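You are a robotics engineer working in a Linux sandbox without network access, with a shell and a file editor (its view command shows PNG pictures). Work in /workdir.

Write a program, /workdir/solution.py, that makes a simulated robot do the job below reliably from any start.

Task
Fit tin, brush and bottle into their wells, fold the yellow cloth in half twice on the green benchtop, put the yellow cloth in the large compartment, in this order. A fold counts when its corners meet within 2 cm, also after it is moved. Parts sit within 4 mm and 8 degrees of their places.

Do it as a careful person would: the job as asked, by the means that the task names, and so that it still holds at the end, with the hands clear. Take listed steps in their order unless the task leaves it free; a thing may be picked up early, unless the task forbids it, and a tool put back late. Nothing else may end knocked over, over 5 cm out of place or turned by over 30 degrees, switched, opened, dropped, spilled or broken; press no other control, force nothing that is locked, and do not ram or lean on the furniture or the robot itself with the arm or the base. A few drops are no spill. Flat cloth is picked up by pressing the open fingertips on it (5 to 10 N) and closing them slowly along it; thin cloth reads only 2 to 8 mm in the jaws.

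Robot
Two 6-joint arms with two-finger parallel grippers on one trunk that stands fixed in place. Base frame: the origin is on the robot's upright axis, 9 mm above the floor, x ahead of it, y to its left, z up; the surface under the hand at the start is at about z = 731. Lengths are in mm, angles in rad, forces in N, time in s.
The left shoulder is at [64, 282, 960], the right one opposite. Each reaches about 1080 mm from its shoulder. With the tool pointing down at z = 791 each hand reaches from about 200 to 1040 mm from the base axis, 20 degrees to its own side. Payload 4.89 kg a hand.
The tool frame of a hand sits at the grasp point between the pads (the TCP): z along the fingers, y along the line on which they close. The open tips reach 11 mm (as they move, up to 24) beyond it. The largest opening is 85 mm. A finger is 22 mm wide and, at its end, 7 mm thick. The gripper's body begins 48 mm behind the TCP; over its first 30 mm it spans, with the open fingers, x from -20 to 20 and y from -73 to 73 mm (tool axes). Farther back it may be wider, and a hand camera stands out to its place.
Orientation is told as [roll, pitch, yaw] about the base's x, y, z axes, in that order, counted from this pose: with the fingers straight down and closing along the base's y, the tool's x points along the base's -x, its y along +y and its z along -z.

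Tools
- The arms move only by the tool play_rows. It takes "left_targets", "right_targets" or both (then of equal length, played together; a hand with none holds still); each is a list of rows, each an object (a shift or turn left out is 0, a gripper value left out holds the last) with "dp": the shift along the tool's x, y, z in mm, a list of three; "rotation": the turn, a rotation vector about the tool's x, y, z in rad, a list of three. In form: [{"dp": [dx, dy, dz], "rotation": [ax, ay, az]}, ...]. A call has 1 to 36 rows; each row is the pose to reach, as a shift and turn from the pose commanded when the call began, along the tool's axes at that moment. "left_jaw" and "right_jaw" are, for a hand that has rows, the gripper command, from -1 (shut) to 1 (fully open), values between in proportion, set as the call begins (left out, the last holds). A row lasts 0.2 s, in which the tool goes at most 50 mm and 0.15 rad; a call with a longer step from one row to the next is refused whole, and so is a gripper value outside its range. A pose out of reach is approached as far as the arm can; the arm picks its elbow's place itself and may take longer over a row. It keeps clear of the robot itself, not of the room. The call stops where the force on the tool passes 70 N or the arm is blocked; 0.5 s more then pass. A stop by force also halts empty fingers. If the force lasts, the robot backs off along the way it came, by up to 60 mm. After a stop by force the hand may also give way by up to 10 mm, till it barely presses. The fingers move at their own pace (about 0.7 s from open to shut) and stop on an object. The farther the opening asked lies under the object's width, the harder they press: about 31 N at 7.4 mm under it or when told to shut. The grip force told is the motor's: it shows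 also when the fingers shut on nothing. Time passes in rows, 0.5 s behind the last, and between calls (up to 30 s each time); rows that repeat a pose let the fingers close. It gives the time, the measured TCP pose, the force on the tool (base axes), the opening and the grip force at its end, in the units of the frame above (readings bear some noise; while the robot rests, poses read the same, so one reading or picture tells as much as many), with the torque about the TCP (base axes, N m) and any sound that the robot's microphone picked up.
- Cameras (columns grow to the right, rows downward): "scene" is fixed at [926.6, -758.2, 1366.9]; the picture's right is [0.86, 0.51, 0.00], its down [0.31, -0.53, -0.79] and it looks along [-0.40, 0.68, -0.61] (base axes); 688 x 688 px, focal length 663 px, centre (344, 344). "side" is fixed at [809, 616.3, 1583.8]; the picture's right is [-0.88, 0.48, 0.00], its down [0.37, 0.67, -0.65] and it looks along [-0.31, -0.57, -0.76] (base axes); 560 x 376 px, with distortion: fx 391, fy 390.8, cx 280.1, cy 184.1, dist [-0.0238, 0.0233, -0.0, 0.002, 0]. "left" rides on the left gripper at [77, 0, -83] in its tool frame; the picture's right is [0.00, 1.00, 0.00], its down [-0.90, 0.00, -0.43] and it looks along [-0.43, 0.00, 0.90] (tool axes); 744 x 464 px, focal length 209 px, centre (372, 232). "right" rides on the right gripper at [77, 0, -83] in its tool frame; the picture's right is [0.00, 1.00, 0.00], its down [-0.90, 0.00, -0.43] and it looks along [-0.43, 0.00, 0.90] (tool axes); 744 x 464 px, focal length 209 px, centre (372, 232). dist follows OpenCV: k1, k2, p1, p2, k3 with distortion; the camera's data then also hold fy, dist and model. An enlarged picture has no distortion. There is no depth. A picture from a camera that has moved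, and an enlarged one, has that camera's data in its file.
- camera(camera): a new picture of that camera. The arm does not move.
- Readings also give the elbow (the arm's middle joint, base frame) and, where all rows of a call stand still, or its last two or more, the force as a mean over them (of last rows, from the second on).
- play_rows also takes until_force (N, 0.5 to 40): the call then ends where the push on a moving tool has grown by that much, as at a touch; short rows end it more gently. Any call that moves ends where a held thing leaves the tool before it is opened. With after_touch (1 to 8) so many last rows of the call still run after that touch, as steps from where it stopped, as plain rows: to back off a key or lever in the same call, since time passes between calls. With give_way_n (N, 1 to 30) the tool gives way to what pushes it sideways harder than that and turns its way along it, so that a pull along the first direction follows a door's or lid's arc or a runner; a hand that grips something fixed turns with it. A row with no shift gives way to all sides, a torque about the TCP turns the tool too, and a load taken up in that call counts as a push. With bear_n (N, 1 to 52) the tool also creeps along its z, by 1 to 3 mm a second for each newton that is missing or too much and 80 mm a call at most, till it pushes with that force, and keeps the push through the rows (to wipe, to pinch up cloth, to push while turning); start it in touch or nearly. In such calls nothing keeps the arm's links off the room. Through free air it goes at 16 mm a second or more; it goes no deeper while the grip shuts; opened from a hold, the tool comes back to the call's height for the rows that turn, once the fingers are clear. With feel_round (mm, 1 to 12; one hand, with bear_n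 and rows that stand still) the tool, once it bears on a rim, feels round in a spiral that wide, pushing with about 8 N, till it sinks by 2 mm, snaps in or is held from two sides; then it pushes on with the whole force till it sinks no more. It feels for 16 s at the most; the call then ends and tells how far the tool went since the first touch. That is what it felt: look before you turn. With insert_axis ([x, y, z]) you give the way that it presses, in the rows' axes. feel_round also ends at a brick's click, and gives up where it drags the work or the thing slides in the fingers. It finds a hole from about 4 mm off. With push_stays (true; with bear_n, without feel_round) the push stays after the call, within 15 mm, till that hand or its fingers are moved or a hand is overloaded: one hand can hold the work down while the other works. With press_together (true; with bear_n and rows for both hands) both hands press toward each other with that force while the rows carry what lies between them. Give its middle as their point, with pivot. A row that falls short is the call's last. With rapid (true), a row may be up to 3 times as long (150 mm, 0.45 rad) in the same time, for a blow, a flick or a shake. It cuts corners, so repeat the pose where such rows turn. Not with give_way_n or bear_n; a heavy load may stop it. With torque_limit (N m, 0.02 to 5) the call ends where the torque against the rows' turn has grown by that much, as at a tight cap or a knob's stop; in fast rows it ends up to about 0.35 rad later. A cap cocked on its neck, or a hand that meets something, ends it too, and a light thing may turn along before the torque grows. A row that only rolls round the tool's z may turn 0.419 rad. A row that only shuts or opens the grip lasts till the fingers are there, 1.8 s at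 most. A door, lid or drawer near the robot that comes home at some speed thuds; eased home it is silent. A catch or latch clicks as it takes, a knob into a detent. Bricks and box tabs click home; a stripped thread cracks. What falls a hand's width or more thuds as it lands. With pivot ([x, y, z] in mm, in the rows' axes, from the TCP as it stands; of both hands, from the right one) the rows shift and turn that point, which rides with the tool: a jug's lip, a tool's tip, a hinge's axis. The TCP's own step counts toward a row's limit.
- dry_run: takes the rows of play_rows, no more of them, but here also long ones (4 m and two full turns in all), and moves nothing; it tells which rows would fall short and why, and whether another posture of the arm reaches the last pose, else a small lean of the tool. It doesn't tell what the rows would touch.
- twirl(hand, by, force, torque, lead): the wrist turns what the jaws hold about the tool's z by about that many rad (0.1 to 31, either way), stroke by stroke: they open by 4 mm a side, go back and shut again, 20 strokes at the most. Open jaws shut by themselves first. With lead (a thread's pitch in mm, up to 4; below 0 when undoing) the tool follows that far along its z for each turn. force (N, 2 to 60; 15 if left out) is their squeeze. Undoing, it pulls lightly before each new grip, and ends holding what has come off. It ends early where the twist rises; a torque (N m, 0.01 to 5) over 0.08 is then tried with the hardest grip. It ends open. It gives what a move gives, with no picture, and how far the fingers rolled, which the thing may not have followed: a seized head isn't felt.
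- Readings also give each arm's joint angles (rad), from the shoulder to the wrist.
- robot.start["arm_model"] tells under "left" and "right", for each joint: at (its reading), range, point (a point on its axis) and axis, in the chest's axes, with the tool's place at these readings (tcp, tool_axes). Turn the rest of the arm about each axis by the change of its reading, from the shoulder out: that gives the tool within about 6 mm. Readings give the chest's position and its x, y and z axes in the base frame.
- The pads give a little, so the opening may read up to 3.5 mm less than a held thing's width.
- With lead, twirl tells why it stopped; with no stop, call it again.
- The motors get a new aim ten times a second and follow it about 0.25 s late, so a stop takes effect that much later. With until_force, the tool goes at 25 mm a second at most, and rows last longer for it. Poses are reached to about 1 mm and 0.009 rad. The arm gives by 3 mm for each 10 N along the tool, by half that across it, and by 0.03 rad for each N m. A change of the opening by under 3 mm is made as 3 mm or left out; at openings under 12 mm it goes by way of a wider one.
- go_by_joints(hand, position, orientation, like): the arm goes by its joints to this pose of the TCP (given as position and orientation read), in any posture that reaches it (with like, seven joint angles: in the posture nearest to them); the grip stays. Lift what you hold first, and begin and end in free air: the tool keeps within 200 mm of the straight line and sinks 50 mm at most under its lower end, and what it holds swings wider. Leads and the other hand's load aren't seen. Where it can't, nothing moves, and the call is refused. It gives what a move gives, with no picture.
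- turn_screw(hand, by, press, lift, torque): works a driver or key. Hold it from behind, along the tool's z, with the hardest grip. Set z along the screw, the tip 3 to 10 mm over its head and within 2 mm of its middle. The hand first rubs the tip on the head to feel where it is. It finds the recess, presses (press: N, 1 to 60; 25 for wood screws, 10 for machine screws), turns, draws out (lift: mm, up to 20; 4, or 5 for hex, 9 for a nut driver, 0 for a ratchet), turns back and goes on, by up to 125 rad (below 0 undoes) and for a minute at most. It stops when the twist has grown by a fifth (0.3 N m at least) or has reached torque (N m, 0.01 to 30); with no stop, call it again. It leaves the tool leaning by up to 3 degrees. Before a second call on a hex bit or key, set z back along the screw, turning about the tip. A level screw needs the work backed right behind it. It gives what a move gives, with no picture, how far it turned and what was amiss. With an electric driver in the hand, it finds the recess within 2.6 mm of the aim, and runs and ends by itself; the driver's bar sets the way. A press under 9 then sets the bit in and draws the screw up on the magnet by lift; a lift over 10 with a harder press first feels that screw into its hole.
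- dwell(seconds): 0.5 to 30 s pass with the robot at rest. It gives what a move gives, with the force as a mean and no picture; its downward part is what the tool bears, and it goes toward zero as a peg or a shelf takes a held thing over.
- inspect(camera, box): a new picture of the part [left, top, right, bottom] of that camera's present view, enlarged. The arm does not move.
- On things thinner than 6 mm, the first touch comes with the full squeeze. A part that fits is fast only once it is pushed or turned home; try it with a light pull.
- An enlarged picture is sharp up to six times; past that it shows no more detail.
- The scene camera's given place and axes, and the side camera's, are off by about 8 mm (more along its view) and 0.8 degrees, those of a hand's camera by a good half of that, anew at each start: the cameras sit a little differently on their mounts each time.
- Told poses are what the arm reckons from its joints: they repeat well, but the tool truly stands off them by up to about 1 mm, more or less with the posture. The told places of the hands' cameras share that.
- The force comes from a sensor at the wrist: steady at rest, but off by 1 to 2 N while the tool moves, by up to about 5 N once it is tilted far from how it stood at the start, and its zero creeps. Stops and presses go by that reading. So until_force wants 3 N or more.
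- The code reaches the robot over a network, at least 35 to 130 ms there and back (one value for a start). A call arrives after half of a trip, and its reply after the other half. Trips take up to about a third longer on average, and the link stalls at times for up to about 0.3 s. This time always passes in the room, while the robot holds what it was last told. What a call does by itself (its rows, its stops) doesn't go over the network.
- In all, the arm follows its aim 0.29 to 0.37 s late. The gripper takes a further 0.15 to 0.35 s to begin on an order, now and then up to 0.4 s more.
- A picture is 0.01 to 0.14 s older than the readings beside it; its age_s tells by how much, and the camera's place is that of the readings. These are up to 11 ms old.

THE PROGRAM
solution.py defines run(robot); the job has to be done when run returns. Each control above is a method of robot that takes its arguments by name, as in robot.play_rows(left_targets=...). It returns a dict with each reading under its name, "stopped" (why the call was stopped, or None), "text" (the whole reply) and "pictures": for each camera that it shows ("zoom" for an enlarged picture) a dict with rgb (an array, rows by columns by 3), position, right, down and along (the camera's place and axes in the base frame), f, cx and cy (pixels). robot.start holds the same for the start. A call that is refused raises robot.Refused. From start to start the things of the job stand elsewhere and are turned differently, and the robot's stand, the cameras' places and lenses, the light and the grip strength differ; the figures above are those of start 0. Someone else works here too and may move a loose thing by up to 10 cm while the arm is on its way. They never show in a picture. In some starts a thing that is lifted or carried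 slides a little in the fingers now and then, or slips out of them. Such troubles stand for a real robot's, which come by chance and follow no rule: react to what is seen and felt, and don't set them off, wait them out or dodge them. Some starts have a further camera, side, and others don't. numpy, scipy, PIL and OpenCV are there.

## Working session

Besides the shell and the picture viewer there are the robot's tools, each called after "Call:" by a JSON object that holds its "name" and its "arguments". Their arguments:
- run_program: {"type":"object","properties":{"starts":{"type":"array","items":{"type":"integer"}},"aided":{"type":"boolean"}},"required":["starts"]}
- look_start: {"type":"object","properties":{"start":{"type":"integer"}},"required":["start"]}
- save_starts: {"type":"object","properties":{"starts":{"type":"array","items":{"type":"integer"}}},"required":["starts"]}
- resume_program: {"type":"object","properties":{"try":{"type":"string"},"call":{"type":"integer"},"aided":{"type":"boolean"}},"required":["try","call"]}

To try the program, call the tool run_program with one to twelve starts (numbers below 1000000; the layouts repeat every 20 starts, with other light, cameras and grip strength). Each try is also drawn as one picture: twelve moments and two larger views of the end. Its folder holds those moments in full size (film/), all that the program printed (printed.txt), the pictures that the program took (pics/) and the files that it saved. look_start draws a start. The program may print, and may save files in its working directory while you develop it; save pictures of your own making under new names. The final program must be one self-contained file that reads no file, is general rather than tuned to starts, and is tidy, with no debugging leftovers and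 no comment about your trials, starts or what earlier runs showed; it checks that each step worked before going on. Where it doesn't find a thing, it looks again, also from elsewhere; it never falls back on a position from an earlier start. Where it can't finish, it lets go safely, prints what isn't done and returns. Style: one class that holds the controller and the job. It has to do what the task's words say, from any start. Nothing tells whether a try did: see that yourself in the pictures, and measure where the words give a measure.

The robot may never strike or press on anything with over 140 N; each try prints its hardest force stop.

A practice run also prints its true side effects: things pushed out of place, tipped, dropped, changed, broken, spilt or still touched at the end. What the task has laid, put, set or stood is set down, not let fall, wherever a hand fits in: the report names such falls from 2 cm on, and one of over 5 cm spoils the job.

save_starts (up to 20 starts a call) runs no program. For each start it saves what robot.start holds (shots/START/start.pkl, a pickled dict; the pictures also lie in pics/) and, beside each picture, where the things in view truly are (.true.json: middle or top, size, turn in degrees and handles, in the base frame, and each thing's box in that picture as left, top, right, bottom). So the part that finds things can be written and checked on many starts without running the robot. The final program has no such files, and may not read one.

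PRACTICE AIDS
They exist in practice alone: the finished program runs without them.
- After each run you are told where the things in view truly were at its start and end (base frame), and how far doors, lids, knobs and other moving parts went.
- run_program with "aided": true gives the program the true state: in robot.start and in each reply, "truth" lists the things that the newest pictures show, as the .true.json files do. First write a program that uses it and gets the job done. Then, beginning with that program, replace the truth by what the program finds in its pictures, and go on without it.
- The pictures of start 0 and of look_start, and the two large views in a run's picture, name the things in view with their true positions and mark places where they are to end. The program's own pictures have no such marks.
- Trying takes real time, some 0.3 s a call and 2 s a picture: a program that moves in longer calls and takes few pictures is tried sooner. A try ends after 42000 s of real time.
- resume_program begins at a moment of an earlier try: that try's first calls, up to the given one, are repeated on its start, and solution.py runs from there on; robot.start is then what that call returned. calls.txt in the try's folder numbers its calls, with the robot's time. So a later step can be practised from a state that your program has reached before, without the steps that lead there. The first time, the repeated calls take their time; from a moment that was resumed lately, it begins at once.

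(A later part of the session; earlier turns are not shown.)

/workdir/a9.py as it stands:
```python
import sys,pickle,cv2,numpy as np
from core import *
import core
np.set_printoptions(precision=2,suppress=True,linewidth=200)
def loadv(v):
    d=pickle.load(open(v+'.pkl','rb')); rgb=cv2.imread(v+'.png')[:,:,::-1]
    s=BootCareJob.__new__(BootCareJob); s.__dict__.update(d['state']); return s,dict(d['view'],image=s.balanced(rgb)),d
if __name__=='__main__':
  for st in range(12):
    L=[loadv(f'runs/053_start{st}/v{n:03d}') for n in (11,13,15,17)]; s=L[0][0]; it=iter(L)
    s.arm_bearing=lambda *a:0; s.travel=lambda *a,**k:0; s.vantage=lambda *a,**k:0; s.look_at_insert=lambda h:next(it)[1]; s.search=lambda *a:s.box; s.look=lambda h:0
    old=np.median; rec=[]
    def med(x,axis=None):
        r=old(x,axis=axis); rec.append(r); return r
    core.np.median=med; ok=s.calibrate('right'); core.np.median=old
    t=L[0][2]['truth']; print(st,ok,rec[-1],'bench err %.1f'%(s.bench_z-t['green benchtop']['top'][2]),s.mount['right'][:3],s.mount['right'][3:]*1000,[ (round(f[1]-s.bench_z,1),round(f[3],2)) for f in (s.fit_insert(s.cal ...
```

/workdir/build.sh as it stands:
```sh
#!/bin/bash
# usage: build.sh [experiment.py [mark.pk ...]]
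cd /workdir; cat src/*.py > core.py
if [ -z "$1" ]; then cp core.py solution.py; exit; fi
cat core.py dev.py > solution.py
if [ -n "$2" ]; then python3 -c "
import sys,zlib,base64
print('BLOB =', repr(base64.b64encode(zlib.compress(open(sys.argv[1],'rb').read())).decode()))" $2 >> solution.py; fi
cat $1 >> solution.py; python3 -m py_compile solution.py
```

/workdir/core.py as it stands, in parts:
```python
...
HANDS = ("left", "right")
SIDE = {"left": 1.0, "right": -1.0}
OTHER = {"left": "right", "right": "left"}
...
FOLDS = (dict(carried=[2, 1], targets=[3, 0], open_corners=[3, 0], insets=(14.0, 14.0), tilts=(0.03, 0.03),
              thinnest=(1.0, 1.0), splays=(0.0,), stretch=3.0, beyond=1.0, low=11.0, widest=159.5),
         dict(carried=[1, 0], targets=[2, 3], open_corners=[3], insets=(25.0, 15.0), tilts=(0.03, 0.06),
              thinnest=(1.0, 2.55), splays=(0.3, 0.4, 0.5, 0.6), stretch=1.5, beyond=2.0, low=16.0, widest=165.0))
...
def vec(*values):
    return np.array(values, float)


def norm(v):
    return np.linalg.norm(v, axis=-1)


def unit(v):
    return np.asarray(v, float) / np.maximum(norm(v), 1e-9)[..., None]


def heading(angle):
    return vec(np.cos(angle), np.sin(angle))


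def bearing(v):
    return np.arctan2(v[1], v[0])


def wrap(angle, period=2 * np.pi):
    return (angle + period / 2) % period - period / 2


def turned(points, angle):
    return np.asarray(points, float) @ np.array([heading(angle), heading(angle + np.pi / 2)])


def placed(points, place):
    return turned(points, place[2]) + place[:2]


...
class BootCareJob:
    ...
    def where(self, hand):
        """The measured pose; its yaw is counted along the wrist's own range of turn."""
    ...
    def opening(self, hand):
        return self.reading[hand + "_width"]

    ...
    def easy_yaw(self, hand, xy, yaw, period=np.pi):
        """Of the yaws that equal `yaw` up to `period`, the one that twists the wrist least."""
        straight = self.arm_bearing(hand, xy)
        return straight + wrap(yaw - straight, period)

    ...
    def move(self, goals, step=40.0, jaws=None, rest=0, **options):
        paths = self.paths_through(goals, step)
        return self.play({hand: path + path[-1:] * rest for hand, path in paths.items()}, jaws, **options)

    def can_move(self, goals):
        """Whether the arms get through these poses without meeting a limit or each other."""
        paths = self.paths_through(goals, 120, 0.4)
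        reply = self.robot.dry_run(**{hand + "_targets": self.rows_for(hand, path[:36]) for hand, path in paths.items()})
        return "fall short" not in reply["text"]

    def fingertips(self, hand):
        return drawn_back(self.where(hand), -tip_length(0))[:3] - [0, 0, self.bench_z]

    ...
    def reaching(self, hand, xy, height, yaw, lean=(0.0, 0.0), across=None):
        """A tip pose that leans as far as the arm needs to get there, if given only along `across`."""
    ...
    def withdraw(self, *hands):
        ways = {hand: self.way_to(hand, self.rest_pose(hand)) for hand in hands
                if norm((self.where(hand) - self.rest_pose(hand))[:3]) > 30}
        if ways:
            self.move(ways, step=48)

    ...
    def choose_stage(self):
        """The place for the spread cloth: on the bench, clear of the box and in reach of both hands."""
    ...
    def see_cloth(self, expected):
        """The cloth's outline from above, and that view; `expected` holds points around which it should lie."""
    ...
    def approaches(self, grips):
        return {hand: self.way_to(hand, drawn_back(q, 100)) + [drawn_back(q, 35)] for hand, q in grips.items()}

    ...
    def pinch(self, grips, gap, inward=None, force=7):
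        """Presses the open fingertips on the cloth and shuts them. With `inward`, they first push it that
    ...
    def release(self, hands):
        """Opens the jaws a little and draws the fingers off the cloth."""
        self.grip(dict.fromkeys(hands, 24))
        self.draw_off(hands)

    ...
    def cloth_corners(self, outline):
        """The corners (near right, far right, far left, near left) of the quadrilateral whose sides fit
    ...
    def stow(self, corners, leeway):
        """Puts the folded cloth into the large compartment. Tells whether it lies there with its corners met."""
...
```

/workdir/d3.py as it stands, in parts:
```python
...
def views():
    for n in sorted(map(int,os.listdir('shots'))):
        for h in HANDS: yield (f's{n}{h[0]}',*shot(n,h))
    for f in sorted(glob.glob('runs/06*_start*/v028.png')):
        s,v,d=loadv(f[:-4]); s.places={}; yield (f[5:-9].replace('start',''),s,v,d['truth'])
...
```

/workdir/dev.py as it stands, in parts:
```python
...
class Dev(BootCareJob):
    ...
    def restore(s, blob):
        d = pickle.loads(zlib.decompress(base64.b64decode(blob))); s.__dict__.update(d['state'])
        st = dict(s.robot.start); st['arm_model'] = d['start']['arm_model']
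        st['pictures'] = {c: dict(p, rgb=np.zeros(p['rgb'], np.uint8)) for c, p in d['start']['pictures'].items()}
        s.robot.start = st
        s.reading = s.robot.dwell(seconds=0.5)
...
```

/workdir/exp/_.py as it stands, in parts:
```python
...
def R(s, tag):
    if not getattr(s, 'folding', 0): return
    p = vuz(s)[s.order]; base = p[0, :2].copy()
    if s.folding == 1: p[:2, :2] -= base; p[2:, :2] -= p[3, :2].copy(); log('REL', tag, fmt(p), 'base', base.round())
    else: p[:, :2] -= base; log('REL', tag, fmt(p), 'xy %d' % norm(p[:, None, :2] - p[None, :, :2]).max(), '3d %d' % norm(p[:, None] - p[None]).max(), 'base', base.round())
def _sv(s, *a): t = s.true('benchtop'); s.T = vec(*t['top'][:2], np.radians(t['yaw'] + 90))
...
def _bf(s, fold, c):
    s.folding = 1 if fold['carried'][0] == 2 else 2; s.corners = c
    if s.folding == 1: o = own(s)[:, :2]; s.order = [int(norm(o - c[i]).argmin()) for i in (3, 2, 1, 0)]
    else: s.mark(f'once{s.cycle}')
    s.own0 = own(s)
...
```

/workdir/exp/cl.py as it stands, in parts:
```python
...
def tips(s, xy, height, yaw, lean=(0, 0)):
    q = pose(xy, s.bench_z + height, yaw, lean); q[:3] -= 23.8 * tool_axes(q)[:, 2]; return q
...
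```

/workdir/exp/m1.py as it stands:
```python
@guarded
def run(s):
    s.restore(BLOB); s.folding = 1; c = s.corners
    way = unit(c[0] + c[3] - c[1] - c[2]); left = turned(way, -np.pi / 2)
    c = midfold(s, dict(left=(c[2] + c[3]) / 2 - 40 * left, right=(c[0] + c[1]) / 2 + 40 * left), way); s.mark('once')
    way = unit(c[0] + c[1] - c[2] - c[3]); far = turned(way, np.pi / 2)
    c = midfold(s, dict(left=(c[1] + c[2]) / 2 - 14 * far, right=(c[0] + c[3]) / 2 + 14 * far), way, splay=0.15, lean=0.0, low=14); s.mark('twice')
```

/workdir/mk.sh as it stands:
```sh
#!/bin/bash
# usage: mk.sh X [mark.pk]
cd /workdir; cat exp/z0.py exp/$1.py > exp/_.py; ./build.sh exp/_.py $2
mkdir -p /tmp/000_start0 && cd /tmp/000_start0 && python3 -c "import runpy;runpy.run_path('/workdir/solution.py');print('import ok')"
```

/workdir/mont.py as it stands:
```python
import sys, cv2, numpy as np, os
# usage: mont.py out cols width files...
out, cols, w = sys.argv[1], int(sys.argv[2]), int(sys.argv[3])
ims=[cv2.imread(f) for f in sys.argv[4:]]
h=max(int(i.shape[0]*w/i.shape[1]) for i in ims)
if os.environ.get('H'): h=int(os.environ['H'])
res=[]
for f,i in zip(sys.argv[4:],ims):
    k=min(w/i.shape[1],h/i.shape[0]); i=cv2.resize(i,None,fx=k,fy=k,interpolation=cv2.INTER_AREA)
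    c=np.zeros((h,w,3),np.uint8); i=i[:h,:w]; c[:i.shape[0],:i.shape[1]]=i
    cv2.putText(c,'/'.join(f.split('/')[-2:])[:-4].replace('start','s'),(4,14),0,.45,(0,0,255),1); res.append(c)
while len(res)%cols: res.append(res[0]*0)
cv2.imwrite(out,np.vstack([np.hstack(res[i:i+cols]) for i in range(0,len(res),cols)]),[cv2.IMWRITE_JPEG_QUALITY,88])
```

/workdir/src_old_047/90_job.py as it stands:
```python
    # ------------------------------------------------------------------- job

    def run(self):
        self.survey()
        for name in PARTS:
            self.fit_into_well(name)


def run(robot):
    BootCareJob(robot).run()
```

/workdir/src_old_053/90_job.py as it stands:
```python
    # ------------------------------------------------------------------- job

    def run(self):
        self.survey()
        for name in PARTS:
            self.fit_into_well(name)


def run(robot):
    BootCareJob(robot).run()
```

```bash
cd /workdir && cat shots/*/pics/000_scene.true.json | grep -o '"name": *"[^"]*"' | sort | uniq -c | sort -rn | head -30
```

```text
     40 "name": "yellow cloth"
     40 "name": "small oil bottle"
     40 "name": "red balm tin"
     40 "name": "large compartment"
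     40 "name": "green benchtop"
     40 "name": "boot brush"
     39 "name": "black care box"
```

```bash
cd /workdir && grep -L "black care box" shots/*/pics/000_scene.true.json; sed -i "s/    for n in sorted(map(int,os.listdir('shots'))):/    for n in sorted(map(int,os.listdir('shots'))):\n        if 'black care' not in open(f'shots\/{n}\/pics\/000_scene.true.json').read(): continue/" d3.py; python3 d3.py
```

```text
shots/1006/pics/000_scene.true.json
tin 64
   a [0.59 0.61 0.69 0.9  1.09 1.2  1.27] s1000l s1015r
   b [-0.45 -0.39 -0.28 -0.01  0.23  0.25  0.31] s3l 060_25
   hue [-35.41 -32.37 -27.64  -9.55   6.99  13.16  13.33] s1l 060_25
   green [-1.21 -1.16 -1.02 -0.8  -0.45 -0.34 -0.24] s6r s9l
brush 81
   a [0.3  0.33 0.36 0.43 0.5  0.52 0.53] s15r s1017r
   b [-0.49 -0.46 -0.38 -0.23 -0.13 -0.1  -0.07] s1009r 060_25
   hue [-68.4  -65.83 -63.27 -55.26 -40.56 -33.42 -31.49] s1014r s1005r
   green [-0.77 -0.45 -0.39 -0.24 -0.08 -0.04  0.01] s1012r s1001r
cloth 35
   a [0.26 0.27 0.32 0.37 0.44 0.46 0.48] s10r s3l
   b [-1.53 -1.45 -1.27 -0.82 -0.62 -0.6  -0.59] s11r s1016l
   hue [-84.22 -84.18 -82.81 -77.25 -72.66 -72.19 -67.16] s1007l s1016l
   green [-0.51 -0.37 -0.28 -0.12  0.05  0.12  0.16] s15r s4r
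insert 18
   a [0.22 0.22 0.24 0.27 0.32 0.33 0.33] s15r s1008r
   b [-0.33 -0.3  -0.22 -0.15 -0.08 -0.08 -0.07] s1014r s1018r
   hue [-79.55 -78.7  -76.83 -66.14 -60.04 -56.12 -55.43] s15r s1008r
   green [-0.48 -0.4  -0.17  0.02  0.2   0.29  0.35] s1014r s1018r
```

```bash
cd /workdir && ls -t exp | head -12; for f in $(ls -t exp | grep -v "^_\|^z\|cl.py" | head -2); do echo "## $f"; cat exp/$f | cut -c1-260; done; cat ed.py; grep -h END runs/05[0-4]*/log.txt | head -30
```

```text
_.py
z2.py
z1.py
z0.py
q0.py
q1.py
r1.py
n3.py
n2.py
n0.py
n1.py
s2.py
## q0.py
def after(name, g):
    f = getattr(Dev, name)
    def w(s, *a, **k):
        r = f(s, *a, **k); g(s, r, *a); return r
    setattr(Dev, name, w)
def before(name, g):
    f = getattr(Dev, name)
    def w(s, *a, **k):
        g(s, *a); return f(s, *a, **k)
    setattr(Dev, name, w)
def R(s, tag):
    if getattr(s, 'folding', 0): (rel if s.folding > 1 else rel1)(s, tag)
def _bf(s, fold, c):
    s.folding = 1 if fold['carried'][0] == 2 else 2
    if s.folding == 1: o = own(s)[:, :2]; s.order = [int(norm(o - c[i]).argmin()) for i in (3, 2, 1, 0)]; offs(s, 'flat', c)
    s.own0 = own(s)
before('fold_over', _bf)
after('fold_over', lambda s, r, *a: R(s, 'fold%d' % s.folding) if r else log('LOST'))
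after('plan_fold', lambda s, r, *a: log('plan', None if r is None else brief((list(r), [norm(p[1][4:]) for p in r.values()], norm(r['left'][-1][4:] - r['left'][1][4:])))))
after('pinch', lambda s, r, G, *a: getattr(s, 'folding', 0) and (log('WIDTHS', [s.opening(h) for h in G], [s.reading[h + '_gripper_force'] for h in G]), R(s, 'pinch')))
def _cs(s, r, hand, corner, *a):
    i = norm(s.own0[:, :2] - corner).argmin(); log('  shift', hand, turned(r, -s.T[2]).round(1), 'true', turned(own(s)[i, :2] - corner, -s.T[2]).round(1), 'moved', turned((own(s) - s.own0)[i, :2], -s.T[2]).round(1))
after('corner_shift', _cs)
before('grip', lambda s, jaws, *a: list(jaws.values()) == [20, 20] and R(s, 'down'))
before('iron', lambda s, *a: R(s, 'released'))
after('slide', lambda s, r, start, shift: (log('  slide', turned(shift, -s.T[2]).round()), R(s, 'slid')))
after('stow', lambda s, r, *a: R(s, 'stowed'))
after('look_at_stack', lambda s, r, c: (pickle.dump(dict(corners=c, own=own(s)[s.order], outline=s.last), open(f'k{s.robot.n:03d}.pk', 'wb')), log('STACK', s.robot.n)))
def true_tidy(s, c, boxed=False):
    for _ in range(2):
        s.look_at_stack(c); o = own(s)[s.order][:, :2]; err = o[:3].mean(0) - o[3]; way = unit(c[3] - c[0])
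        edge = (o[:3] @ way).max(); short = edge - o[3] @ way
        if not boxed and 14 < short < 50:
            s.pull(o[3] + (short - 9) * way + 25 * unit(c[2] - c[3]), way, short); c = quadof(s)
        elif boxed and 8 < norm(err) < 50 and not _: s.slide(o[3] + 40 * unit(c[1] - c[3]), err * 1.2); c = quadof(s)
        else: break
    return c
after('pull', lambda s, r, *a: R(s, 'pulled'))
ARCS = dict(A=((-0.94, 0.2), (-0.4, 0.71), (0, 0.84), (0.4, 0.63), (0.75, 0.32), (0.88, 0.2), (1, 0)), B=FOLDING_ARC,
            C=((-0.94, 0.2), (-0.4, 0.74), (0, 0.98), (0.45, 0.78), (0.8, 0.38), (0.92, 0.2), (1, 0)))
def variant(i, n):
    arc, lean, stretch = 'ABC'[n % 3], 0.6 * (n // 3 % 2), 3 * (n // 6 % 2)
    log('VARIANT', f'{arc}{lean}/{stretch}'); return dict(FOLDS[i], arc=ARCS[arc], lean=lean, stretch=stretch * (1 - i / 2), beyond=3 * i)
def base(s): return 'base (%d %d)' % tuple(tovu(s, own(s)[s.order[0]]).round())
_R = R
def R(s, tag):
    if getattr(s, 'folding', 0): _LOG.write(''); _R(s, tag); log('     ', base(s))
def stow_two(s, c):
    out = unit(c[1] - c[3]); holds = dict(right=c[1] - 15 * out, left=c[3] + 18 * out); half = norm(holds['right'] - holds['left']) / 2
    M = vec(*placed(COMPARTMENT_MIDDLE, s.box), s.box[2]); apart(s)
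    def at(h, xy, z, a): return s.reaching(h, xy - SIDE[h] * half * heading(a), z, a + (h == 'right') * np.pi, across=None if z else heading(a))
    m, a = (holds['right'] + holds['left']) / 2, bearing(out); G = {h: at(h, m, 0, a) for h in HANDS}
    way = {h: [at(h, m, 25, a)] + [at(h, placed((v, u), M), z, M[2] + t) for v, u, z, t in ((10, 260, 55, -1.5), (0, 40, 58, -1.5), (0, 0, 54, -1.1), (0, 0, 45, -0.785), (0, 0, 13, -0.785))] for h in HANDS}
    if not s.can_move({h: s.approaches(G)[h] + way[h] for h in HANDS}): log('NO TWO'); return s.stow(c)
    if len(s.pinch(G, 60)) == 2:
        s.move({h: p[0] for h, p in way.items()}, step=6, rest=2)
        if not s.move({h: p[1:] for h, p in way.items()}, step=15, rest=1): log('LOST')
    R(s, 'laid'); s.release(HANDS); R(s, 'stowed')
def stow_variant(s, c, n):
    log('VARIANT', 'S%d' % (n % 3)); (lambda: stow_two(s, c), lambda: s.stow(c), lambda: s.stow(c, 11, 46))[n % 3]()
## q1.py
@guarded
def run(s):
    s.restore(BLOB) if 'BLOB' in globals() else begin(s)
    expected = s.heap
    for cycle in range(7):
        s.folding = 0; s.k = 0
        c = s.corners = s.spread(expected) if cycle or 'BLOB' not in globals() else s.corners
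        s.mark(f'flat{cycle}')
        s.fold_over(variant(0, START + 5 * cycle + 11), c); c = quadof(s); o = own(s)[s.order]
        if abs(norm(c[0] - c[1]) - 160) < 20 and norm((o[::2] - o[1::2])[:, :2]).max() < 18:
            s.mark(f'once{cycle}'); s.fold_over(variant(1, START + 7 * cycle + 5), c); c = quadof(s); s.mark(f'twice{cycle}')
            if abs(norm(c - np.roll(c, 1, 0)) - 160).max() < 30:
                c = true_tidy(s, c); stow_variant(s, c, START + START // 3 + cycle); c = quadof(s); true_tidy(s, c, True); s.mark(f'boxed{cycle}')
        if s.reading['time'] > 1700 or 'BLOB' in globals(): break
        s.folding = 0; s.picks = ''; reopen2(s); expected = s.stage_corners()
def sub(f,a,b):
    f={'h':'src/00_head.py','m':'src/10_motion.py','c':'src/20_camera.py','s':'src/30_survey.py','p':'src/40_parts.py','sp':'src/50_spread.py','f':'src/60_fold.py','j':'src/90_job.py'}.get(f,f)
    s=open(f).read(); assert s.count(a)==1,(f,a,s.count(a)); open(f,'w').write(s.replace(a,b))
END 980.9 real 682.5858197212219 cpu 1.770151851
END 962.2 real 679.0591604709625 cpu 1.97749841
END 989.1 real 680.7042810916901 cpu 2.043944141
END 2018.4 real 5353.091327190399 cpu 13.942285978
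END 770.1 real 1820.1128866672516 cpu 6.340632729
END 904.5 real 2116.7711606025696 cpu 6.697814515
END 1344.0 real 3876.3844165802 cpu 10.511717624
END 878.9 real 1961.4282157421112 cpu 6.654641083
END 790.3 real 2505.0016129016876 cpu 6.532400941
END 1560.0 real 3887.7871873378754 cpu 10.845113806
END 1184.4 real 3851.2919392585754 cpu 9.679049083
END 1011.5 real 2683.161861896515 cpu 8.57361609
END 2173.1 real 5448.761275053024 cpu 15.351088164
END 68.4 real 73.23645281791687 cpu 1.855184798
END 598.7 real 1648.902333021164 cpu 5.688018067
```

```bash
cd /workdir && cat a11.py; python3 a11.py 060 all | cut -c1-200 | head -70
```

```text
import sys,glob,re,numpy as np
def P(l): return np.array([[int(x) for x in p.split()] for p in re.findall(r'\(([^)]*)\)',l)])
def B(l): return np.array(re.search(r'base \[([^\]]*)',l)[1].split(),float)
for f in sorted(glob.glob(f'runs/{sys.argv[1]}*/log.txt')):
    d={};k=0
    for l in open(f):
        if l.startswith('WIDTHS'): w=l[7:].strip()
        if l.startswith('REL'):
            t=l.split()[1]; d[t]=l
            if t=='fold1':
                k+=1; p={t:P(d[t]) for t in('pinch','down','released','fold1')}
                if abs(p['fold1'][1:3,:2]).max()>12 or len(sys.argv)>2:
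                    print(f.split('/')[1][9:],k,w,' | '.join(t[0]+' '+' '.join('%d,%d,%d'%tuple(x) for x in v[1:3]) for t,v in p.items()),'z0',p['pinch'][[0,3],2],'db',(B(d['fold1'])-B(d['down'])).astype(int))
21 1 [2.4, 1.9] p 275,-7,3 282,6,14 | d 29,-1,13 34,4,23 | r 2,1,15 -2,12,10 | f -1,0,12 -8,10,3 z0 [1 9] db [-2  0]
21 2 [2.4, 2.4] p 281,2,1 280,3,17 | d 34,6,12 30,-3,27 | r 12,-3,19 1,-5,14 | f 4,-3,15 3,-3,11 z0 [ 9 10] db [-7 -1]
21 3 [4.3, 2.4] p 280,8,1 280,28,16 | d 35,-1,11 36,16,27 | r -14,-7,18 -14,27,1 | f -20,-2,13 -22,13,3 z0 [1 1] db [-3 -1]
21 4 [2.4, 2.4] p 276,11,1 282,25,15 | d 29,4,12 36,10,25 | r 18,-2,9 64,9,23 | f -19,-1,14 -16,12,3 z0 [9 3] db [-4 -4]
21 5 [2.4, 1.6] p 282,2,16 279,7,26 | d 31,5,26 47,2,36 | r 1,4,9 8,1,3 | f 1,3,9 -2,8,-2 z0 [ 1 14] db [-3  1]
21 6 [2.4, 1.6] p 273,-2,1 282,-3,11 | d 35,4,13 25,-7,22 | r 20,-7,23 -4,-5,13 | f 15,-2,26 -1,-6,15 z0 [1 8] db [-14   1]
21 7 [7.9, 2.4] p 261,4,3 261,13,1 | d 34,1,20 40,4,10 | r 17,-13,4 28,-2,8 | f -9,-14,15 -22,1,14 z0 [1 8] db [-23   1]
21 8 [1.9, 1.9] p 285,-27,0 276,-22,1 | d 52,-22,5 40,-8,10 | r -4,-21,23 -16,22,11 | f -23,-14,5 -25,10,10 z0 [1 1] db [-2  3]
21 9 [1.6, 2.4] p 280,-24,23 274,-15,1 | d 29,-10,33 25,-7,11 | r -3,-6,12 -2,-6,17 | f -1,-6,11 0,-5,10 z0 [10 15] db [-7  4]
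21 10 [1.6, 2.4] p 261,33,16 273,44,16 | d 20,19,26 36,21,26 | r -13,0,7 -18,26,9 | f -11,2,3 -23,15,4 z0 [25  1] db [-19  13]
21 11 [2.4, 2.4] p 279,-6,1 281,-3,16 | d 31,0,11 31,-2,25 | r 20,-8,22 -1,-5,12 | f 14,-7,22 0,-5,9 z0 [1 8] db [-7 -2]
21 12 [2.4, 2.4] p 278,-14,1 269,-22,11 | d 31,-5,12 23,-12,19 | r 16,-9,20 0,-6,14 | f 7,-7,20 0,-7,13 z0 [ 2 20] db [-10   0]
22 1 [2.6, 2.6] p 282,7,0 281,17,10 | d 33,5,10 30,5,20 | r 8,1,18 2,4,11 | f 5,2,17 1,1,10 z0 [0 5] db [-7 -1]
22 2 [1.6, 2.6] p 271,-36,15 278,-33,0 | d 25,-7,25 38,-10,10 | r 10,-6,16 30,4,25 | f 11,-6,15 6,-7,9 z0 [11  0] db [-12   3]
22 3 [2.6, 2.6] p 277,-21,13 276,-7,0 | d 30,-15,22 30,0,11 | r 1,-7,9 4,0,21 | f 7,-4,12 3,0,23 z0 [0 4] db [-15   0]
22 4 [1.9, 2.6] p 275,-27,26 270,-15,0 | d 28,-17,34 23,-8,10 | r -2,-5,11 0,-2,18 | f 1,-3,11 0,-2,16 z0 [ 0 19] db [-13  -1]
22 5 [2.6, 2.9] p 273,21,0 276,25,5 | d 28,7,10 34,0,15 | r 7,-4,18 14,-1,18 | f 3,-2,16 9,-1,18 z0 [20  9] db [-16   3]
22 6 [1.6, 2.6] p 278,-9,16 280,8,12 | d 29,0,25 38,6,23 | r -24,0,-3 -13,12,-19 | f -18,-1,-12 -11,12,-27 z0 [0 8] db [-6 -2]
22 7 [1.6, 9.3] p 270,-12,18 285,-1,2 | d 27,-10,28 35,-3,7 | r -8,-6,0 5,-1,19 | f -5,-4,0 4,0,19 z0 [0 0] db [-12  -4]
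23 1 [2.4, 2.0] p 281,-21,18 276,-4,16 | d 35,-7,28 33,-8,25 | r 2,-6,5 -2,2,10 | f 2,-1,5 -1,1,9 z0 [ 6 16] db [-8  1]
24 1 [2.4, 2.4] p 269,12,14 280,17,0 | d 22,3,24 35,0,11 | r -7,-3,12 12,6,20 | f -6,-1,13 5,3,20 z0 [22  7] db [-18   6]
26 1 [2.4, 1.6] p 279,35,0 260,48,23 | d 32,10,11 33,24,27 | r 35,8,8 27,38,21 | f -25,3,7 -10,38,6 z0 [1 7] db [-3  0]
26 2 [2.4, 2.0] p 276,-6,3 281,-7,14 | d 28,6,13 30,1,22 | r 20,-4,18 -1,-3,15 | f 13,-3,19 -1,-3,15 z0 [12 11] db [-12   4]
26 3 [1.6, 2.0] p 280,-22,25 277,-8,1 | d 37,-9,35 23,-7,13 | r 33,-44,21 33,-5,19 | f -1,-39,5 -16,-4,-1 z0 [10 10] db [-13  -2]
26 4 [2.4, 1.6] p 280,4,1 275,12,0 | d 30,5,10 39,3,6 | r 15,4,6 53,1,13 | f -23,5,2 -16,9,-15 z0 [ 1 12] db [-4 -2]
26 5 [2.4, 2.4] p 273,-22,13 270,-2,21 | d 27,-16,23 30,7,28 | r -5,-12,5 -16,12,-18 | f -7,-7,11 12,17,-54 z0 [ 1 20] db [-4  6]
26 6 [2.4, 2.0] p 274,-41,13 264,-29,15 | d 33,-17,24 24,-7,24 | r -2,-39,31 20,11,34 | f -30,-11,6 -24,8,-20 z0 [ 1 19] db [-4  0]
26 7 [2.4, 2.0] p 281,7,1 270,13,0 | d 32,7,11 36,3,8 | r -8,-1,20 -23,10,-9 | f -20,4,15 -20,14,-10 z0 [ 1 12] db [-5 -1]
26 8 [2.4, 1.6] p 279,5,1 276,17,21 | d 34,4,12 40,18,26 | r 9,4,8 48,13,23 | f -28,-1,12 6,24,25 z0 [1 7] db [-4  2]
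26 9 [2.0, 6.4] p 280,-39,24 255,-22,12 | d 32,-11,34 25,-5,26 | r -3,-7,1 -26,8,5 | f -1,-2,1 -31,11,4 z0 [ 1 17] db [-7 -1]
26 10 [2.4, 1.2] p 280,10,1 280,3,12 | d 32,8,11 30,3,21 | r 10,6,21 8,-1,11 | f 7,7,16 7,0,9 z0 [13 13] db [-8  1]
26 11 [2.4, 1.6] p 282,-7,1 282,2,7 | d 31,3,11 34,-1,16 | r 6,2,19 9,3,3 | f 4,4,16 8,1,4 z0 [1 1] db [-8 -1]
27 1 [2.3, 2.1] p 282,7,11 279,19,28 | d 30,1,20 33,9,38 | r -5,-3,12 -1,-1,11 | f -2,-2,10 1,-1,13 z0 [16  4] db [-10  -2]
28 1 [3.4, 2.3] p 273,-3,6 281,2,17 | d 26,-4,15 27,-1,27 | r -1,-5,15 2,-4,14 | f -4,-4,11 2,-5,12 z0 [12 20] db [-12   2]
28 2 [1.9, 2.3] p 275,-11,33 278,-4,2 | d 35,-6,37 32,-7,12 | r -16,-10,9 10,-5,20 | f -18,-8,9 7,-7,17 z0 [11 12] db [-7  2]
28 3 [2.7, 2.3] p 280,-11,17 281,1,15 | d 32,-13,26 31,-6,24 | r -2,-5,2 2,-3,15 | f -2,-2,3 0,-2,12 z0 [ 3 11] db [-7  0]
28 4 [1.5, 2.3] p 263,-23,14 271,-29,2 | d 30,-7,23 28,4,11 | r 5,-7,6 7,-4,22 | f 1,-8,5 1,-1,17 z0 [ 6 16] db [0 4]
28 5 [2.3, 2.3] p 270,22,10 283,22,2 | d 26,2,19 42,-4,12 | r -28,-5,7 13,4,18 | f -29,-4,2 -7,1,19 z0 [17  2] db [-8 -1]
28 6 [2.3, 2.3] p 270,28,4 275,16,3 | d 19,8,13 31,-9,13 | r -1,-4,20 19,-4,20 | f -9,-5,12 11,-6,20 z0 [17 12] db [-16   4]
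28 7 [2.3, 1.9] p 276,13,2 272,24,20 | d 29,1,11 33,8,28 | r 5,-11,25 12,14,3 | f 4,-10,25 -3,13,4 z0 [ 2 11] db [-10   0]
28 8 [2.3, 1.9] p 275,-22,2 278,-17,12 | d 36,-9,10 18,-11,22 | r 17,-11,19 0,-1,16 | f 10,-7,18 -2,-5,18 z0 [ 2 19] db [-7 -3]
28 9 [1.9, 2.3] p 277,-32,26 276,-4,13 | d 32,-13,35 31,3,23 | r 1,-7,6 1,-3,14 | f 1,-5,6 0,-5,10 z0 [8 2] db [-8  1]
29 1 [2.6, 2.6] p 282,-5,8 280,-3,1 | d 32,1,17 29,-6,10 | r 1,5,7 12,2,25 | f 1,5,7 3,3,20 z0 [ 1 11] db [-7  0]
30 1 [2.4, 2.4] p 277,27,14 273,32,0 | d 29,-7,24 29,-2,10 | r 5,-6,3 1,-5,14 | f 1,-1,5 0,-4,10 z0 [17 10] db [-15  -1]
30 2 [2.4, 2.4] p 281,14,13 275,31,16 | d 27,-12,23 34,11,26 | r 8,-3,21 4,6,8 | f 4,-4,17 3,4,7 z0 [14  9] db [-51  -5]
30 3 [2.4, 1.6] p 274,17,13 277,38,30 | d 28,7,23 34,6,40 | r -26,-11,9 1,2,8 | f -28,-13,7 3,2,10 z0 [7 0] db [-25  -3]
30 4 [2.0, 2.4] p 282,-14,3 279,14,14 | d 47,-8,12 30,3,25 | r 6,-22,15 -1,-8,11 | f -5,-15,11 -2,-6,3 z0 [6 8] db [-3  4]
30 5 [2.4, 2.4] p 275,-37,13 274,-22,13 | d 30,-14,20 28,-8,23 | r -2,-11,11 -6,-11,16 | f -2,-6,7 -5,-13,14 z0 [6 1] db [-7  0]
30 6 [2.0, 1.6] p 281,-17,3 278,-15,0 | d 47,-9,12 27,-10,10 | r 33,-24,25 27,1,6 | f -12,-14,1 -29,4,14 z0 [ 0 14] db [-19   8]
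30 7 [2.0, 1.6] p 282,-15,9 280,-3,0 | d 32,-4,19 31,-2,10 | r 13,-6,7 -7,8,10 | f 14,-4,6 -8,7,6 z0 [0 3] db [-14   2]
31 1 [2.3, 2.3] p 283,-19,15 279,-10,0 | d 37,-7,25 28,-4,10 | r 8,-6,3 9,0,18 | f 5,0,3 1,0,16 z0 [ 0 15] db [-10   0]
31 2 [1.6, 1.3] p 280,17,1 282,13,4 | d 29,13,11 32,-1,15 | r 21,9,15 21,6,6 | f 10,-1,13 21,7,5 z0 [12  5] db [-10   5]
31 3 [2.3, 2.1] p 276,-39,14 276,-32,15 | d 32,-3,25 28,-4,25 | r 0,2,4 6,-1,10 | f 0,1,4 2,-2,7 z0 [ 4 13] db [-6  0]
31 4 [2.1, 2.3] p 281,1,14 278,12,0 | d 31,0,24 36,0,10 | r -4,0,11 17,8,19 | f 2,-3,3 7,5,17 z0 [10  3] db [-16   4]
33 1 [2.4, 1.9] p 281,8,1 279,12,29 | d 29,8,11 48,1,35 | r 8,1,25 14,-3,1 | f 6,0,22 0,5,-19 z0 [7 8] db [-5  5]
33 2 [2.4, 1.9] p 283,-12,1 277,-3,20 | d 32,0,11 27,19,29 | r 9,4,21 0,7,8 | f 4,8,8 -5,8,4 z0 [ 7 17] db [-26   1]
```

```bash
cd /workdir && grep -il "midl\|mountain\|ridge" exp/*.py; cat > exp/m0.py <<'E'
def snap(s, tag, at, half=230, cam='scene'):
    if cam not in s.robot.start['pictures']: cam = 'scene'
    p = s.robot.start['pictures'][cam]
    c = vec(at[0], at[1], s.bench_z + at[2]); d = c - p['position']; z = d @ p['along']
    x, y, r = p['cx'] + p['f'] * (d @ p['right']) / z, p['cy'] + p['f'] * (d @ p['down']) / z, p['f'] * half / z
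    H, W = p['rgb'].shape[:2]
    box = [int(np.clip(x - r, 0, W - 40)), int(np.clip(y - r * .7, 0, H - 40)), int(np.clip(x + r, 40, W)), int(np.clip(y + r * .7, 40, H))]
    cv2.imwrite(f'{tag}.png', s.robot.inspect(camera=cam, box=box)['pictures']['zoom']['rgb'][:, :, ::-1])
def tipshot(s, h, tag):
    cv2.imwrite(f'{tag}.png', s.robot.inspect(camera=h, box=[272, 180, 472, 305])['pictures']['zoom']['rgb'][:, :, ::-1])
def mid(s, z=None):
    m = (s.fingertips('left') + s.fingertips('right')) / 2; m[2] = m[2] / 2; return m
def ridge_grips(s, ends, insets, splays):
    G = {}
    for h in HANDS:
        inward = unit(ends[OTHER[h]] - ends[h]); xy = ends[h] + insets[h] * inward
        G[h] = s.reaching(h, xy, 11 * abs(np.sin(splays[h])), s.easy_yaw(h, xy, bearing(inward), 2 * np.pi), splays[h] * inward, inward)
    return G
def ridge_lay(s, tag, middle, angle, way, lean=0.7, splay=0.0, stretch=2.0, low=15):
    """angle: bearing from the right hand to the left at the end; middle: of the laid cloth"""
    start = {h: s.where(h) for h in HANDS}; tips = {h: s.fingertips(h)[:2] for h in HANDS}
    m0, a0 = (tips['left'] + tips['right']) / 2, bearing(tips['left'] - tips['right']); half = norm(tips['left'] - tips['right']) / 2 + stretch
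    angle = a0 + wrap(angle - a0)
    def at(h, m, z, a, k):
        return s.reaching(h, m + SIDE[h] * half * heading(a), z, start[h][3] + a - a0, turned(start[h][4:], a - a0) + k * lean * way)
    s.move({h: [at(h, m0, 40, a0, 0)] for h in HANDS}, step=8, rest=1); snap(s, tag + 'a', mid(s)); [tipshot(s, h, tag + 'a' + h[0]) for h in HANDS]
    s.move({h: [at(h, m0, 175, a0, 0)] for h in HANDS}, step=15, rest=3); R(s, 'hang'); snap(s, tag + 'b', mid(s))
    m1 = middle - 95 * way
    s.move({h: [at(h, m0 + k * (m1 - m0), 175, a0 + k * (angle - a0), 0) for k in np.linspace(0, 1, 15)[1:]] for h in HANDS}, step=20, rest=3); R(s, 'over')
    s.move({h: [at(h, middle + x * way, z, angle, k) for x, z, k in ((-85, 145, 0), (-40, 105, 0.25), (45, 30, 0.9), (62, low, 1))] for h in HANDS}, step=15, rest=2); R(s, 'laid'); snap(s, tag + 'c', mid(s))
    log('W', [s.opening(h) for h in HANDS])
    s.release(HANDS); R(s, 'fold%d' % s.folding); snap(s, tag + 'd', vec(*middle, 0))
E
cat exp/m0.py - > exp/m1.py <<'E'
@guarded
def run(s):
    s.restore(BLOB); s.cycle = 0; s.folding = 0; s.picks = {}; _sv(s); s.choose_stage()
    c = s.cloth_corners(s.see_cloth(s.corners)[0])[0]; _bf(s, FOLDS[0], c); s.withdraw(*HANDS)
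    G = ridge_grips(s, dict(right=(c[0] + c[1]) / 2, left=(c[2] + c[3]) / 2), dict(left=14, right=14), dict(left=0, right=0))
    s.pinch(G, 44); A = s.stage[2]
    ridge_lay(s, 'f1', s.stage[:2], A + np.pi, heading(A - np.pi / 2))
    c = s.cloth_corners(s.see_cloth(c)[0])[0]; _bf(s, FOLDS[1], c); s.withdraw(*HANDS)
    for sp in (0.1, 0.2, 0.3, 0.4):
        G = ridge_grips(s, dict(right=(c[0] + c[1]) / 2, left=(c[2] + c[3]) / 2), dict(left=13, right=14), dict(left=0.3, right=sp))
        if s.can_move(s.approaches(G)): break
    log('splay', sp)
    s.pinch(G, 44)
    ridge_lay(s, 'f2', s.stage[:2], A + np.pi / 2, heading(A))
    s.see_cloth(c)
E
./mk.sh m1 runs/020_start0/mark_flat.pk
```

```text
import ok
```

Call:
{"name": "resume_program", "arguments": {"try": "020_start0", "call": 259, "aided": true}}

```text
start 0: the program ran to its end; ended at 849 s after 48 calls; force stops 0; side effects: none; picture: runs/062_start0/film.png
truly, at the start (base frame, mm): red balm tin middle [557.0, 405.0, 743.0], turned 30.0 degrees; boot brush middle [581.0, 296.0, 745.0], turned 75.0 degrees; small oil bottle middle [532.0, 163.0, 764.0], turned -27.0 degrees; yellow cloth middle [764.0, 230.0, 752.0], its own corners [[713.0, 371.0, 736.0], [737.0, 219.0, 731.0], [889.0, 146.0, 731.0], [675.0, 188.0, 731.0]], 28% lying open; green benchtop top [816.0, -4.0, 731.0], turned -86.0 degrees; large compartment top [644.0, -351.0, 735.0], turned -86.0 degrees; black care box middle [684.0, -348.0, 746.0], turned -86.0 degrees
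truly, at the end (base frame, mm): red balm tin middle [557.0, 405.0, 743.0], turned 30.0 degrees; boot brush middle [476.0, 543.0, 745.0], turned 35.0 degrees; small oil bottle middle [576.0, 549.0, 764.0], turned 20.0 degrees; yellow cloth middle [669.0, 35.0, 735.0], its own corners [[593.0, 94.0, 734.0], [577.0, 79.0, 748.0], [577.0, 86.0, 735.0], [587.0, 88.0, 731.0]], 27% lying open; green benchtop top [816.0, -4.0, 731.0], turned -86.0 degrees; large compartment top [644.0, -351.0, 735.0], turned -86.0 degrees; black care box middle [684.0, -348.0, 746.0], turned -86.0 degrees
```

```bash
cd /workdir && cut -c1-170 runs/062_start0/log.txt; cd runs/062_start0; H=280 python3 ../../mont.py ../../view/m.jpg 4 400 f1a.png f1al.png f1b.png f1c.png f1d.png $(ls v*.png | sed -n 4p) f2a.png f2al.png f2b.png f2c.png f2d.png $(ls v*.png | tail -1)
```

```text
SEE [4 745s] (-7 -124 0) (-6 188 9) (-306 190 11) (-318 -111 7) open 1.0 quad [317. 311. 312. 316.] stray 7 [6. 3. 7. 7.]
WIDTHS [2.3, 2.9]
REL pinch (0 0 10) (266 -7 9) (274 -13 0) (0 0 8) base [-287.  194.]
REL hang (0 0 33) (16 -2 42) (6 -2 31) (0 0 34) base [-152.  189.]
REL over (0 0 35) (-1 16 42) (0 5 33) (0 0 36) base [-293.  131.]
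REL laid (0 0 0) (1 4 13) (0 6 8) (0 0 7) base [-299.   91.]
W [2.3, 3.2]
REL fold1 (0 0 0) (3 4 14) (-1 6 8) (0 0 7) base [-299.   91.]
SEE [26 801s] (11 105 8) (-296 95 14) (-299 91 0) (12 99 7) open 0.52 quad [319. 160. 316. 158.] stray 9 [ 1. -0.  4.  9.]
MARK once0 call 26
splay 0.1
WIDTHS [4.0, 3.6]
REL pinch (0 0 0) (4 -1 13) (275 7 6) (278 1 7) xy 277 3d 277 base [-279.   98.]
REL hang (0 0 33) (-17 -3 42) (17 5 33) (12 0 33) xy 35 3d 36 base [-145.   96.]
REL over (0 0 33) (-16 -3 42) (16 5 33) (11 0 33) xy 33 3d 34 base [-247.  107.]
REL laid (0 0 5) (0 -7 18) (18 4 3) (11 -1 0) xy 21 3d 26 base [-215.  112.]
W [3.6, 3.6]
REL fold2 (0 0 4) (0 -7 17) (17 7 3) (10 1 0) xy 21 3d 26 base [-232.  106.]
SEE [48 849s] (-216 113 3) (-233 99 17) (-232 106 4) (-222 108 0) open 0.27 quad [164. 163. 162. 156.] stray 4 [1. 3. 2. 4.]
END 848.9 real 192.91744327545166 cpu 2.248756753
```

View /workdir/view/m.jpg

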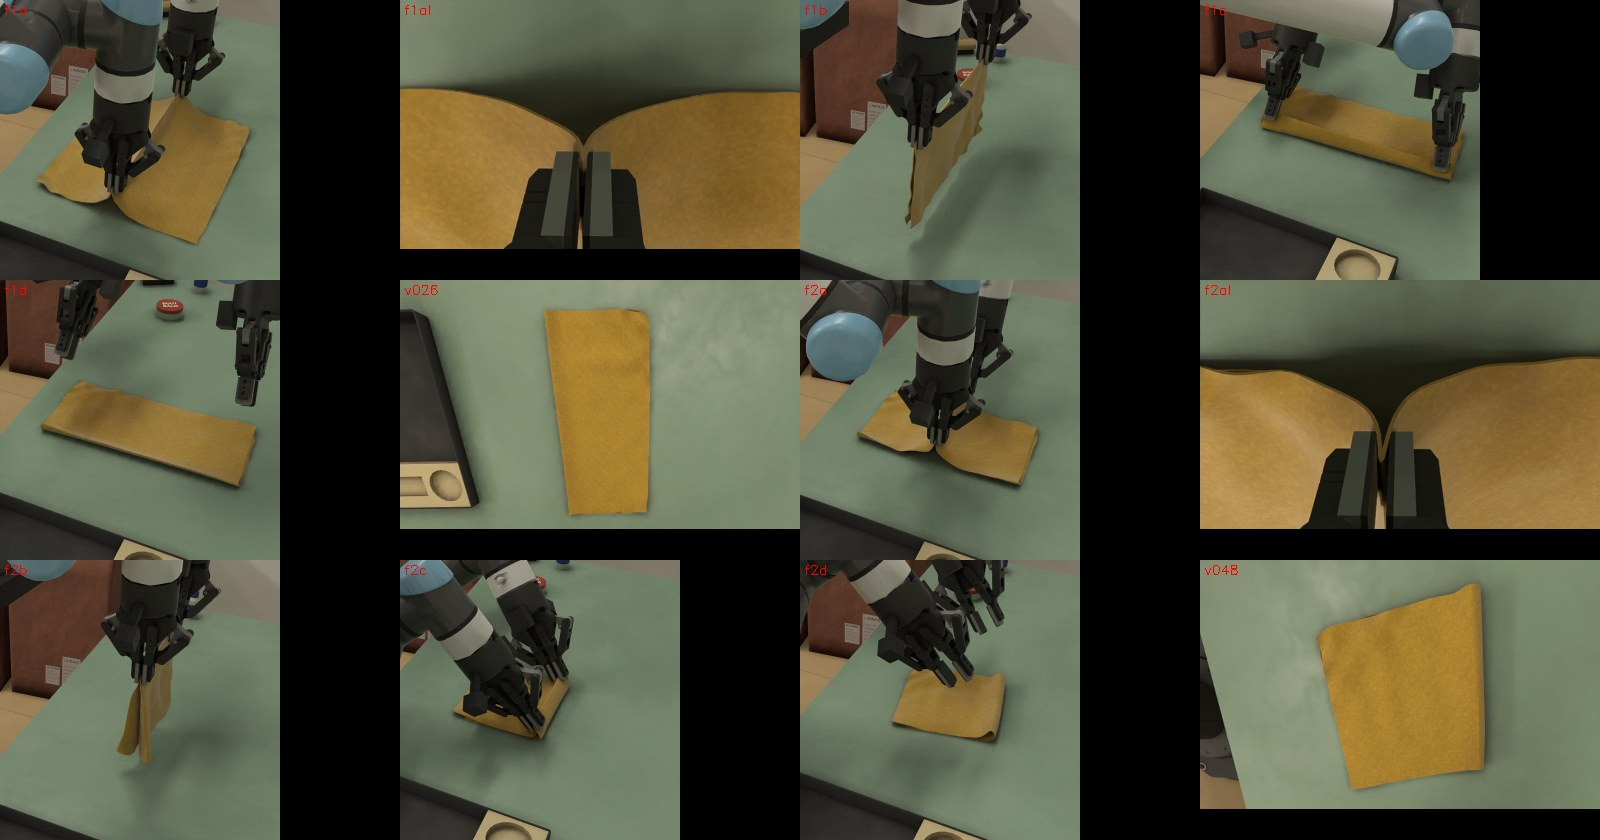

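```bash
cd /workdir && sed -i 's/ + k \* lean \* way)/ - k * lean * way)/' exp/m0.py && cat exp/m0.py - > exp/m1.py <<'E'
@guarded
def run(s):
    s.restore(BLOB); s.cycle = 0; s.folding = 0; s.picks = {}; _sv(s); s.choose_stage()
    c = s.cloth_corners(s.see_cloth(s.corners)[0])[0]; _bf(s, FOLDS[0], c); s.withdraw(*HANDS)
    G = ridge_grips(s, dict(right=(c[0] + c[1]) / 2, left=(c[2] + c[3]) / 2), dict(left=14, right=14), dict(left=0, right=0))
    s.pinch(G, 44); A = s.stage[2]
    ridge_lay(s, 'f1', s.stage[:2], A + np.pi, heading(A - np.pi / 2))
    c = s.cloth_corners(s.see_cloth(c)[0])[0]; _bf(s, FOLDS[1], c); s.withdraw(*HANDS)
    for sp in (0.0, 0.1, 0.2, 0.3, 0.4):
        G = ridge_grips(s, dict(right=(c[0] + c[1]) / 2, left=(c[2] + c[3]) / 2), dict(left=13, right=14), dict(left=0.3, right=sp))
        if s.can_move(s.approaches(G)): break
    log('splay', sp)
    s.pinch(G, 44)
    ridge_lay(s, 'f2', placed((-50, 0), s.stage), A + np.pi / 2, heading(A))
    c = s.cloth_corners(s.see_cloth(c)[0])[0]
    s.stow(c, 0)
E
./mk.sh m1 runs/020_start0/mark_flat.pk
```

```text
import ok
```

Call:
{"name": "resume_program", "arguments": {"try": "020_start0", "call": 259, "aided": true}}

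```text
start 0: the simulator could not run this start; take another
```

```bash
cd /workdir; ls runs | tail -3; ls runs/063_start0 2>/dev/null | head -30; cut -c1-170 runs/063_start0/log.txt
```

```text
060_start33
062_start0
063_start0
f1a.png
f1al.png
f1ar.png
f1b.png
f1c.png
f1d.png
log.txt
mark_once0.pk
o004.pk
o026.pk
pics
printed.txt
solution.py
v003.pkl
v003.png
v004.pkl
v004.png
v025.pkl
v025.png
v026.pkl
v026.png
SEE [4 745s] (-7 -124 0) (-6 188 9) (-306 190 11) (-318 -111 7) open 1.0 quad [317. 311. 313. 315.] stray 8 [5. 3. 8. 7.]
WIDTHS [2.9, 2.3]
REL pinch (0 0 10) (267 -6 9) (275 -13 0) (0 0 8) base [-287.  194.]
REL hang (0 0 34) (16 -1 41) (6 -2 31) (0 0 34) base [-151.  189.]
REL over (0 0 33) (0 16 41) (1 6 34) (0 0 37) base [-293.  133.]
REL laid (0 0 0) (-2 -7 13) (0 3 8) (0 0 6) base [-295.  117.]
W [2.9, 2.3]
REL fold1 (0 0 0) (-2 -7 13) (1 3 8) (0 0 6) base [-295.  117.]
SEE [26 802s] (12 116 8) (-297 110 13) (-295 117 0) (11 114 6) open 0.53 quad [319. 159. 315. 158.] stray 8 [2. 1. 4. 8.]
MARK once0 call 26
splay 0.0
```

Call:
{"name": "resume_program", "arguments": {"try": "020_start0", "call": 259, "aided": true}}

```text
start 0: the program ran to its end; ended at 886 s after 62 calls; force stops 0; side effects: none; picture: runs/064_start0/film.png
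truly, at the start (base frame, mm): red balm tin middle [557.0, 405.0, 743.0], turned 30.0 degrees; boot brush middle [581.0, 296.0, 745.0], turned 75.0 degrees; small oil bottle middle [532.0, 163.0, 764.0], turned -27.0 degrees; yellow cloth middle [764.0, 230.0, 752.0], its own corners [[713.0, 371.0, 736.0], [737.0, 219.0, 731.0], [889.0, 146.0, 731.0], [675.0, 188.0, 731.0]], 28% lying open; green benchtop top [816.0, -4.0, 731.0], turned -86.0 degrees; large compartment top [644.0, -351.0, 735.0], turned -86.0 degrees; black care box middle [684.0, -348.0, 746.0], turned -86.0 degrees
truly, at the end (base frame, mm): red balm tin middle [557.0, 405.0, 743.0], turned 30.0 degrees; boot brush middle [476.0, 543.0, 745.0], turned 35.0 degrees; small oil bottle middle [576.0, 549.0, 764.0], turned 20.0 degrees; yellow cloth middle [654.0, -362.0, 744.0], its own corners [[578.0, -295.0, 736.0], [587.0, -305.0, 757.0], [576.0, -294.0, 746.0], [579.0, -301.0, 738.0]], 24% lying open; green benchtop top [816.0, -4.0, 731.0], turned -86.0 degrees; large compartment top [644.0, -351.0, 735.0], turned -86.0 degrees; black care box middle [684.0, -348.0, 746.0], turned -86.0 degrees
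```

```bash
cd /workdir; d=runs/$(ls runs | tail -1); cut -c1-170 $d/log.txt
```

```text
SEE [4 745s] (-7 -124 0) (-6 188 9) (-306 190 11) (-318 -111 7) open 1.0 quad [317. 311. 313. 316.] stray 8 [5. 3. 8. 7.]
WIDTHS [2.3, 2.9]
REL pinch (0 0 10) (265 -7 9) (275 -13 0) (0 0 8) base [-287.  194.]
REL hang (0 0 34) (15 0 42) (6 -2 31) (0 0 34) base [-151.  189.]
REL over (0 0 34) (-2 17 42) (-1 5 34) (0 0 36) base [-291.  136.]
REL laid (0 0 0) (-3 -7 13) (-2 4 8) (0 0 7) base [-294.  117.]
W [2.3, 2.9]
REL fold1 (0 0 0) (-3 -7 13) (-1 4 8) (0 0 7) base [-294.  117.]
SEE [26 802s] (11 117 8) (-297 110 13) (-294 117 0) (12 112 7) open 0.53 quad [319. 161. 316. 156.] stray 8 [2. 0. 5. 8.]
MARK once0 call 26
splay 0.0
WIDTHS [4.3, 7.9]
REL pinch (0 0 0) (-1 -8 14) (273 -12 7) (276 -15 7) xy 276 3d 276 base [-276.  122.]
REL hang (0 0 33) (-17 -10 40) (11 -9 34) (7 -9 33) xy 28 3d 28 base [-149.  112.]
REL over (0 0 33) (-17 -10 40) (13 -9 34) (9 -9 33) xy 30 3d 30 base [-295.  111.]
REL laid (0 0 4) (6 -10 22) (15 -5 1) (10 -8 0) xy 15 3d 23 base [-273.  107.]
W [4.0, 2.9]
   TEXT 43 ['right hand(row 4: joint 3 at its end (1 is at the shoulder); short by 15.0 mm and 0.0']
REL fold2 (0 0 4) (5 -9 20) (15 -5 1) (10 -8 0) xy 15 3d 21 base [-273.  107.]
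   TEXT 45 ['right hand(row 2: joint 3 at its end (1 is at the shoulder); short by 29.0 mm and 0.0']
SEE [48 844s] (-258 102 1) (-268 98 20) (-273 107 4) (-263 100 0) open 0.26 quad [154. 157. 165. 156.] stray 6 [1. 2. 4. 5.]
MARK twice0 call 48
   TEXT 50 ['right hand(row 1: joint 3 at its end (1 is at the shoulder); short by 10.0 mm and 0.0']
WIDTHS [7.2]
REL pinch (0 0 9) (10 -13 23) (14 -3 1) (10 -8 0) xy 16 3d 24 base [-264.  102.]
REL stowed (0 0 15) (10 -12 26) (2 -1 5) (3 -7 7) xy 15 3d 24 base [-260. -273.]
[59 883s] box [ 787.41 -341.42    0.07] err [ 0.6 -0.1]
SEE [62 886s] (-258 -274 5) (-249 -284 26) (-260 -273 15) (-257 -280 7) open 0.24 quad [156. 157. 174. 148.] stray 10 [10. -0.  5.  7.]
JUDGE excess -4 short 19
STOW False [62 886s]
MARK boxed0 call 62
END 885.5 real 535.9833426475525 cpu 3.674532494
```

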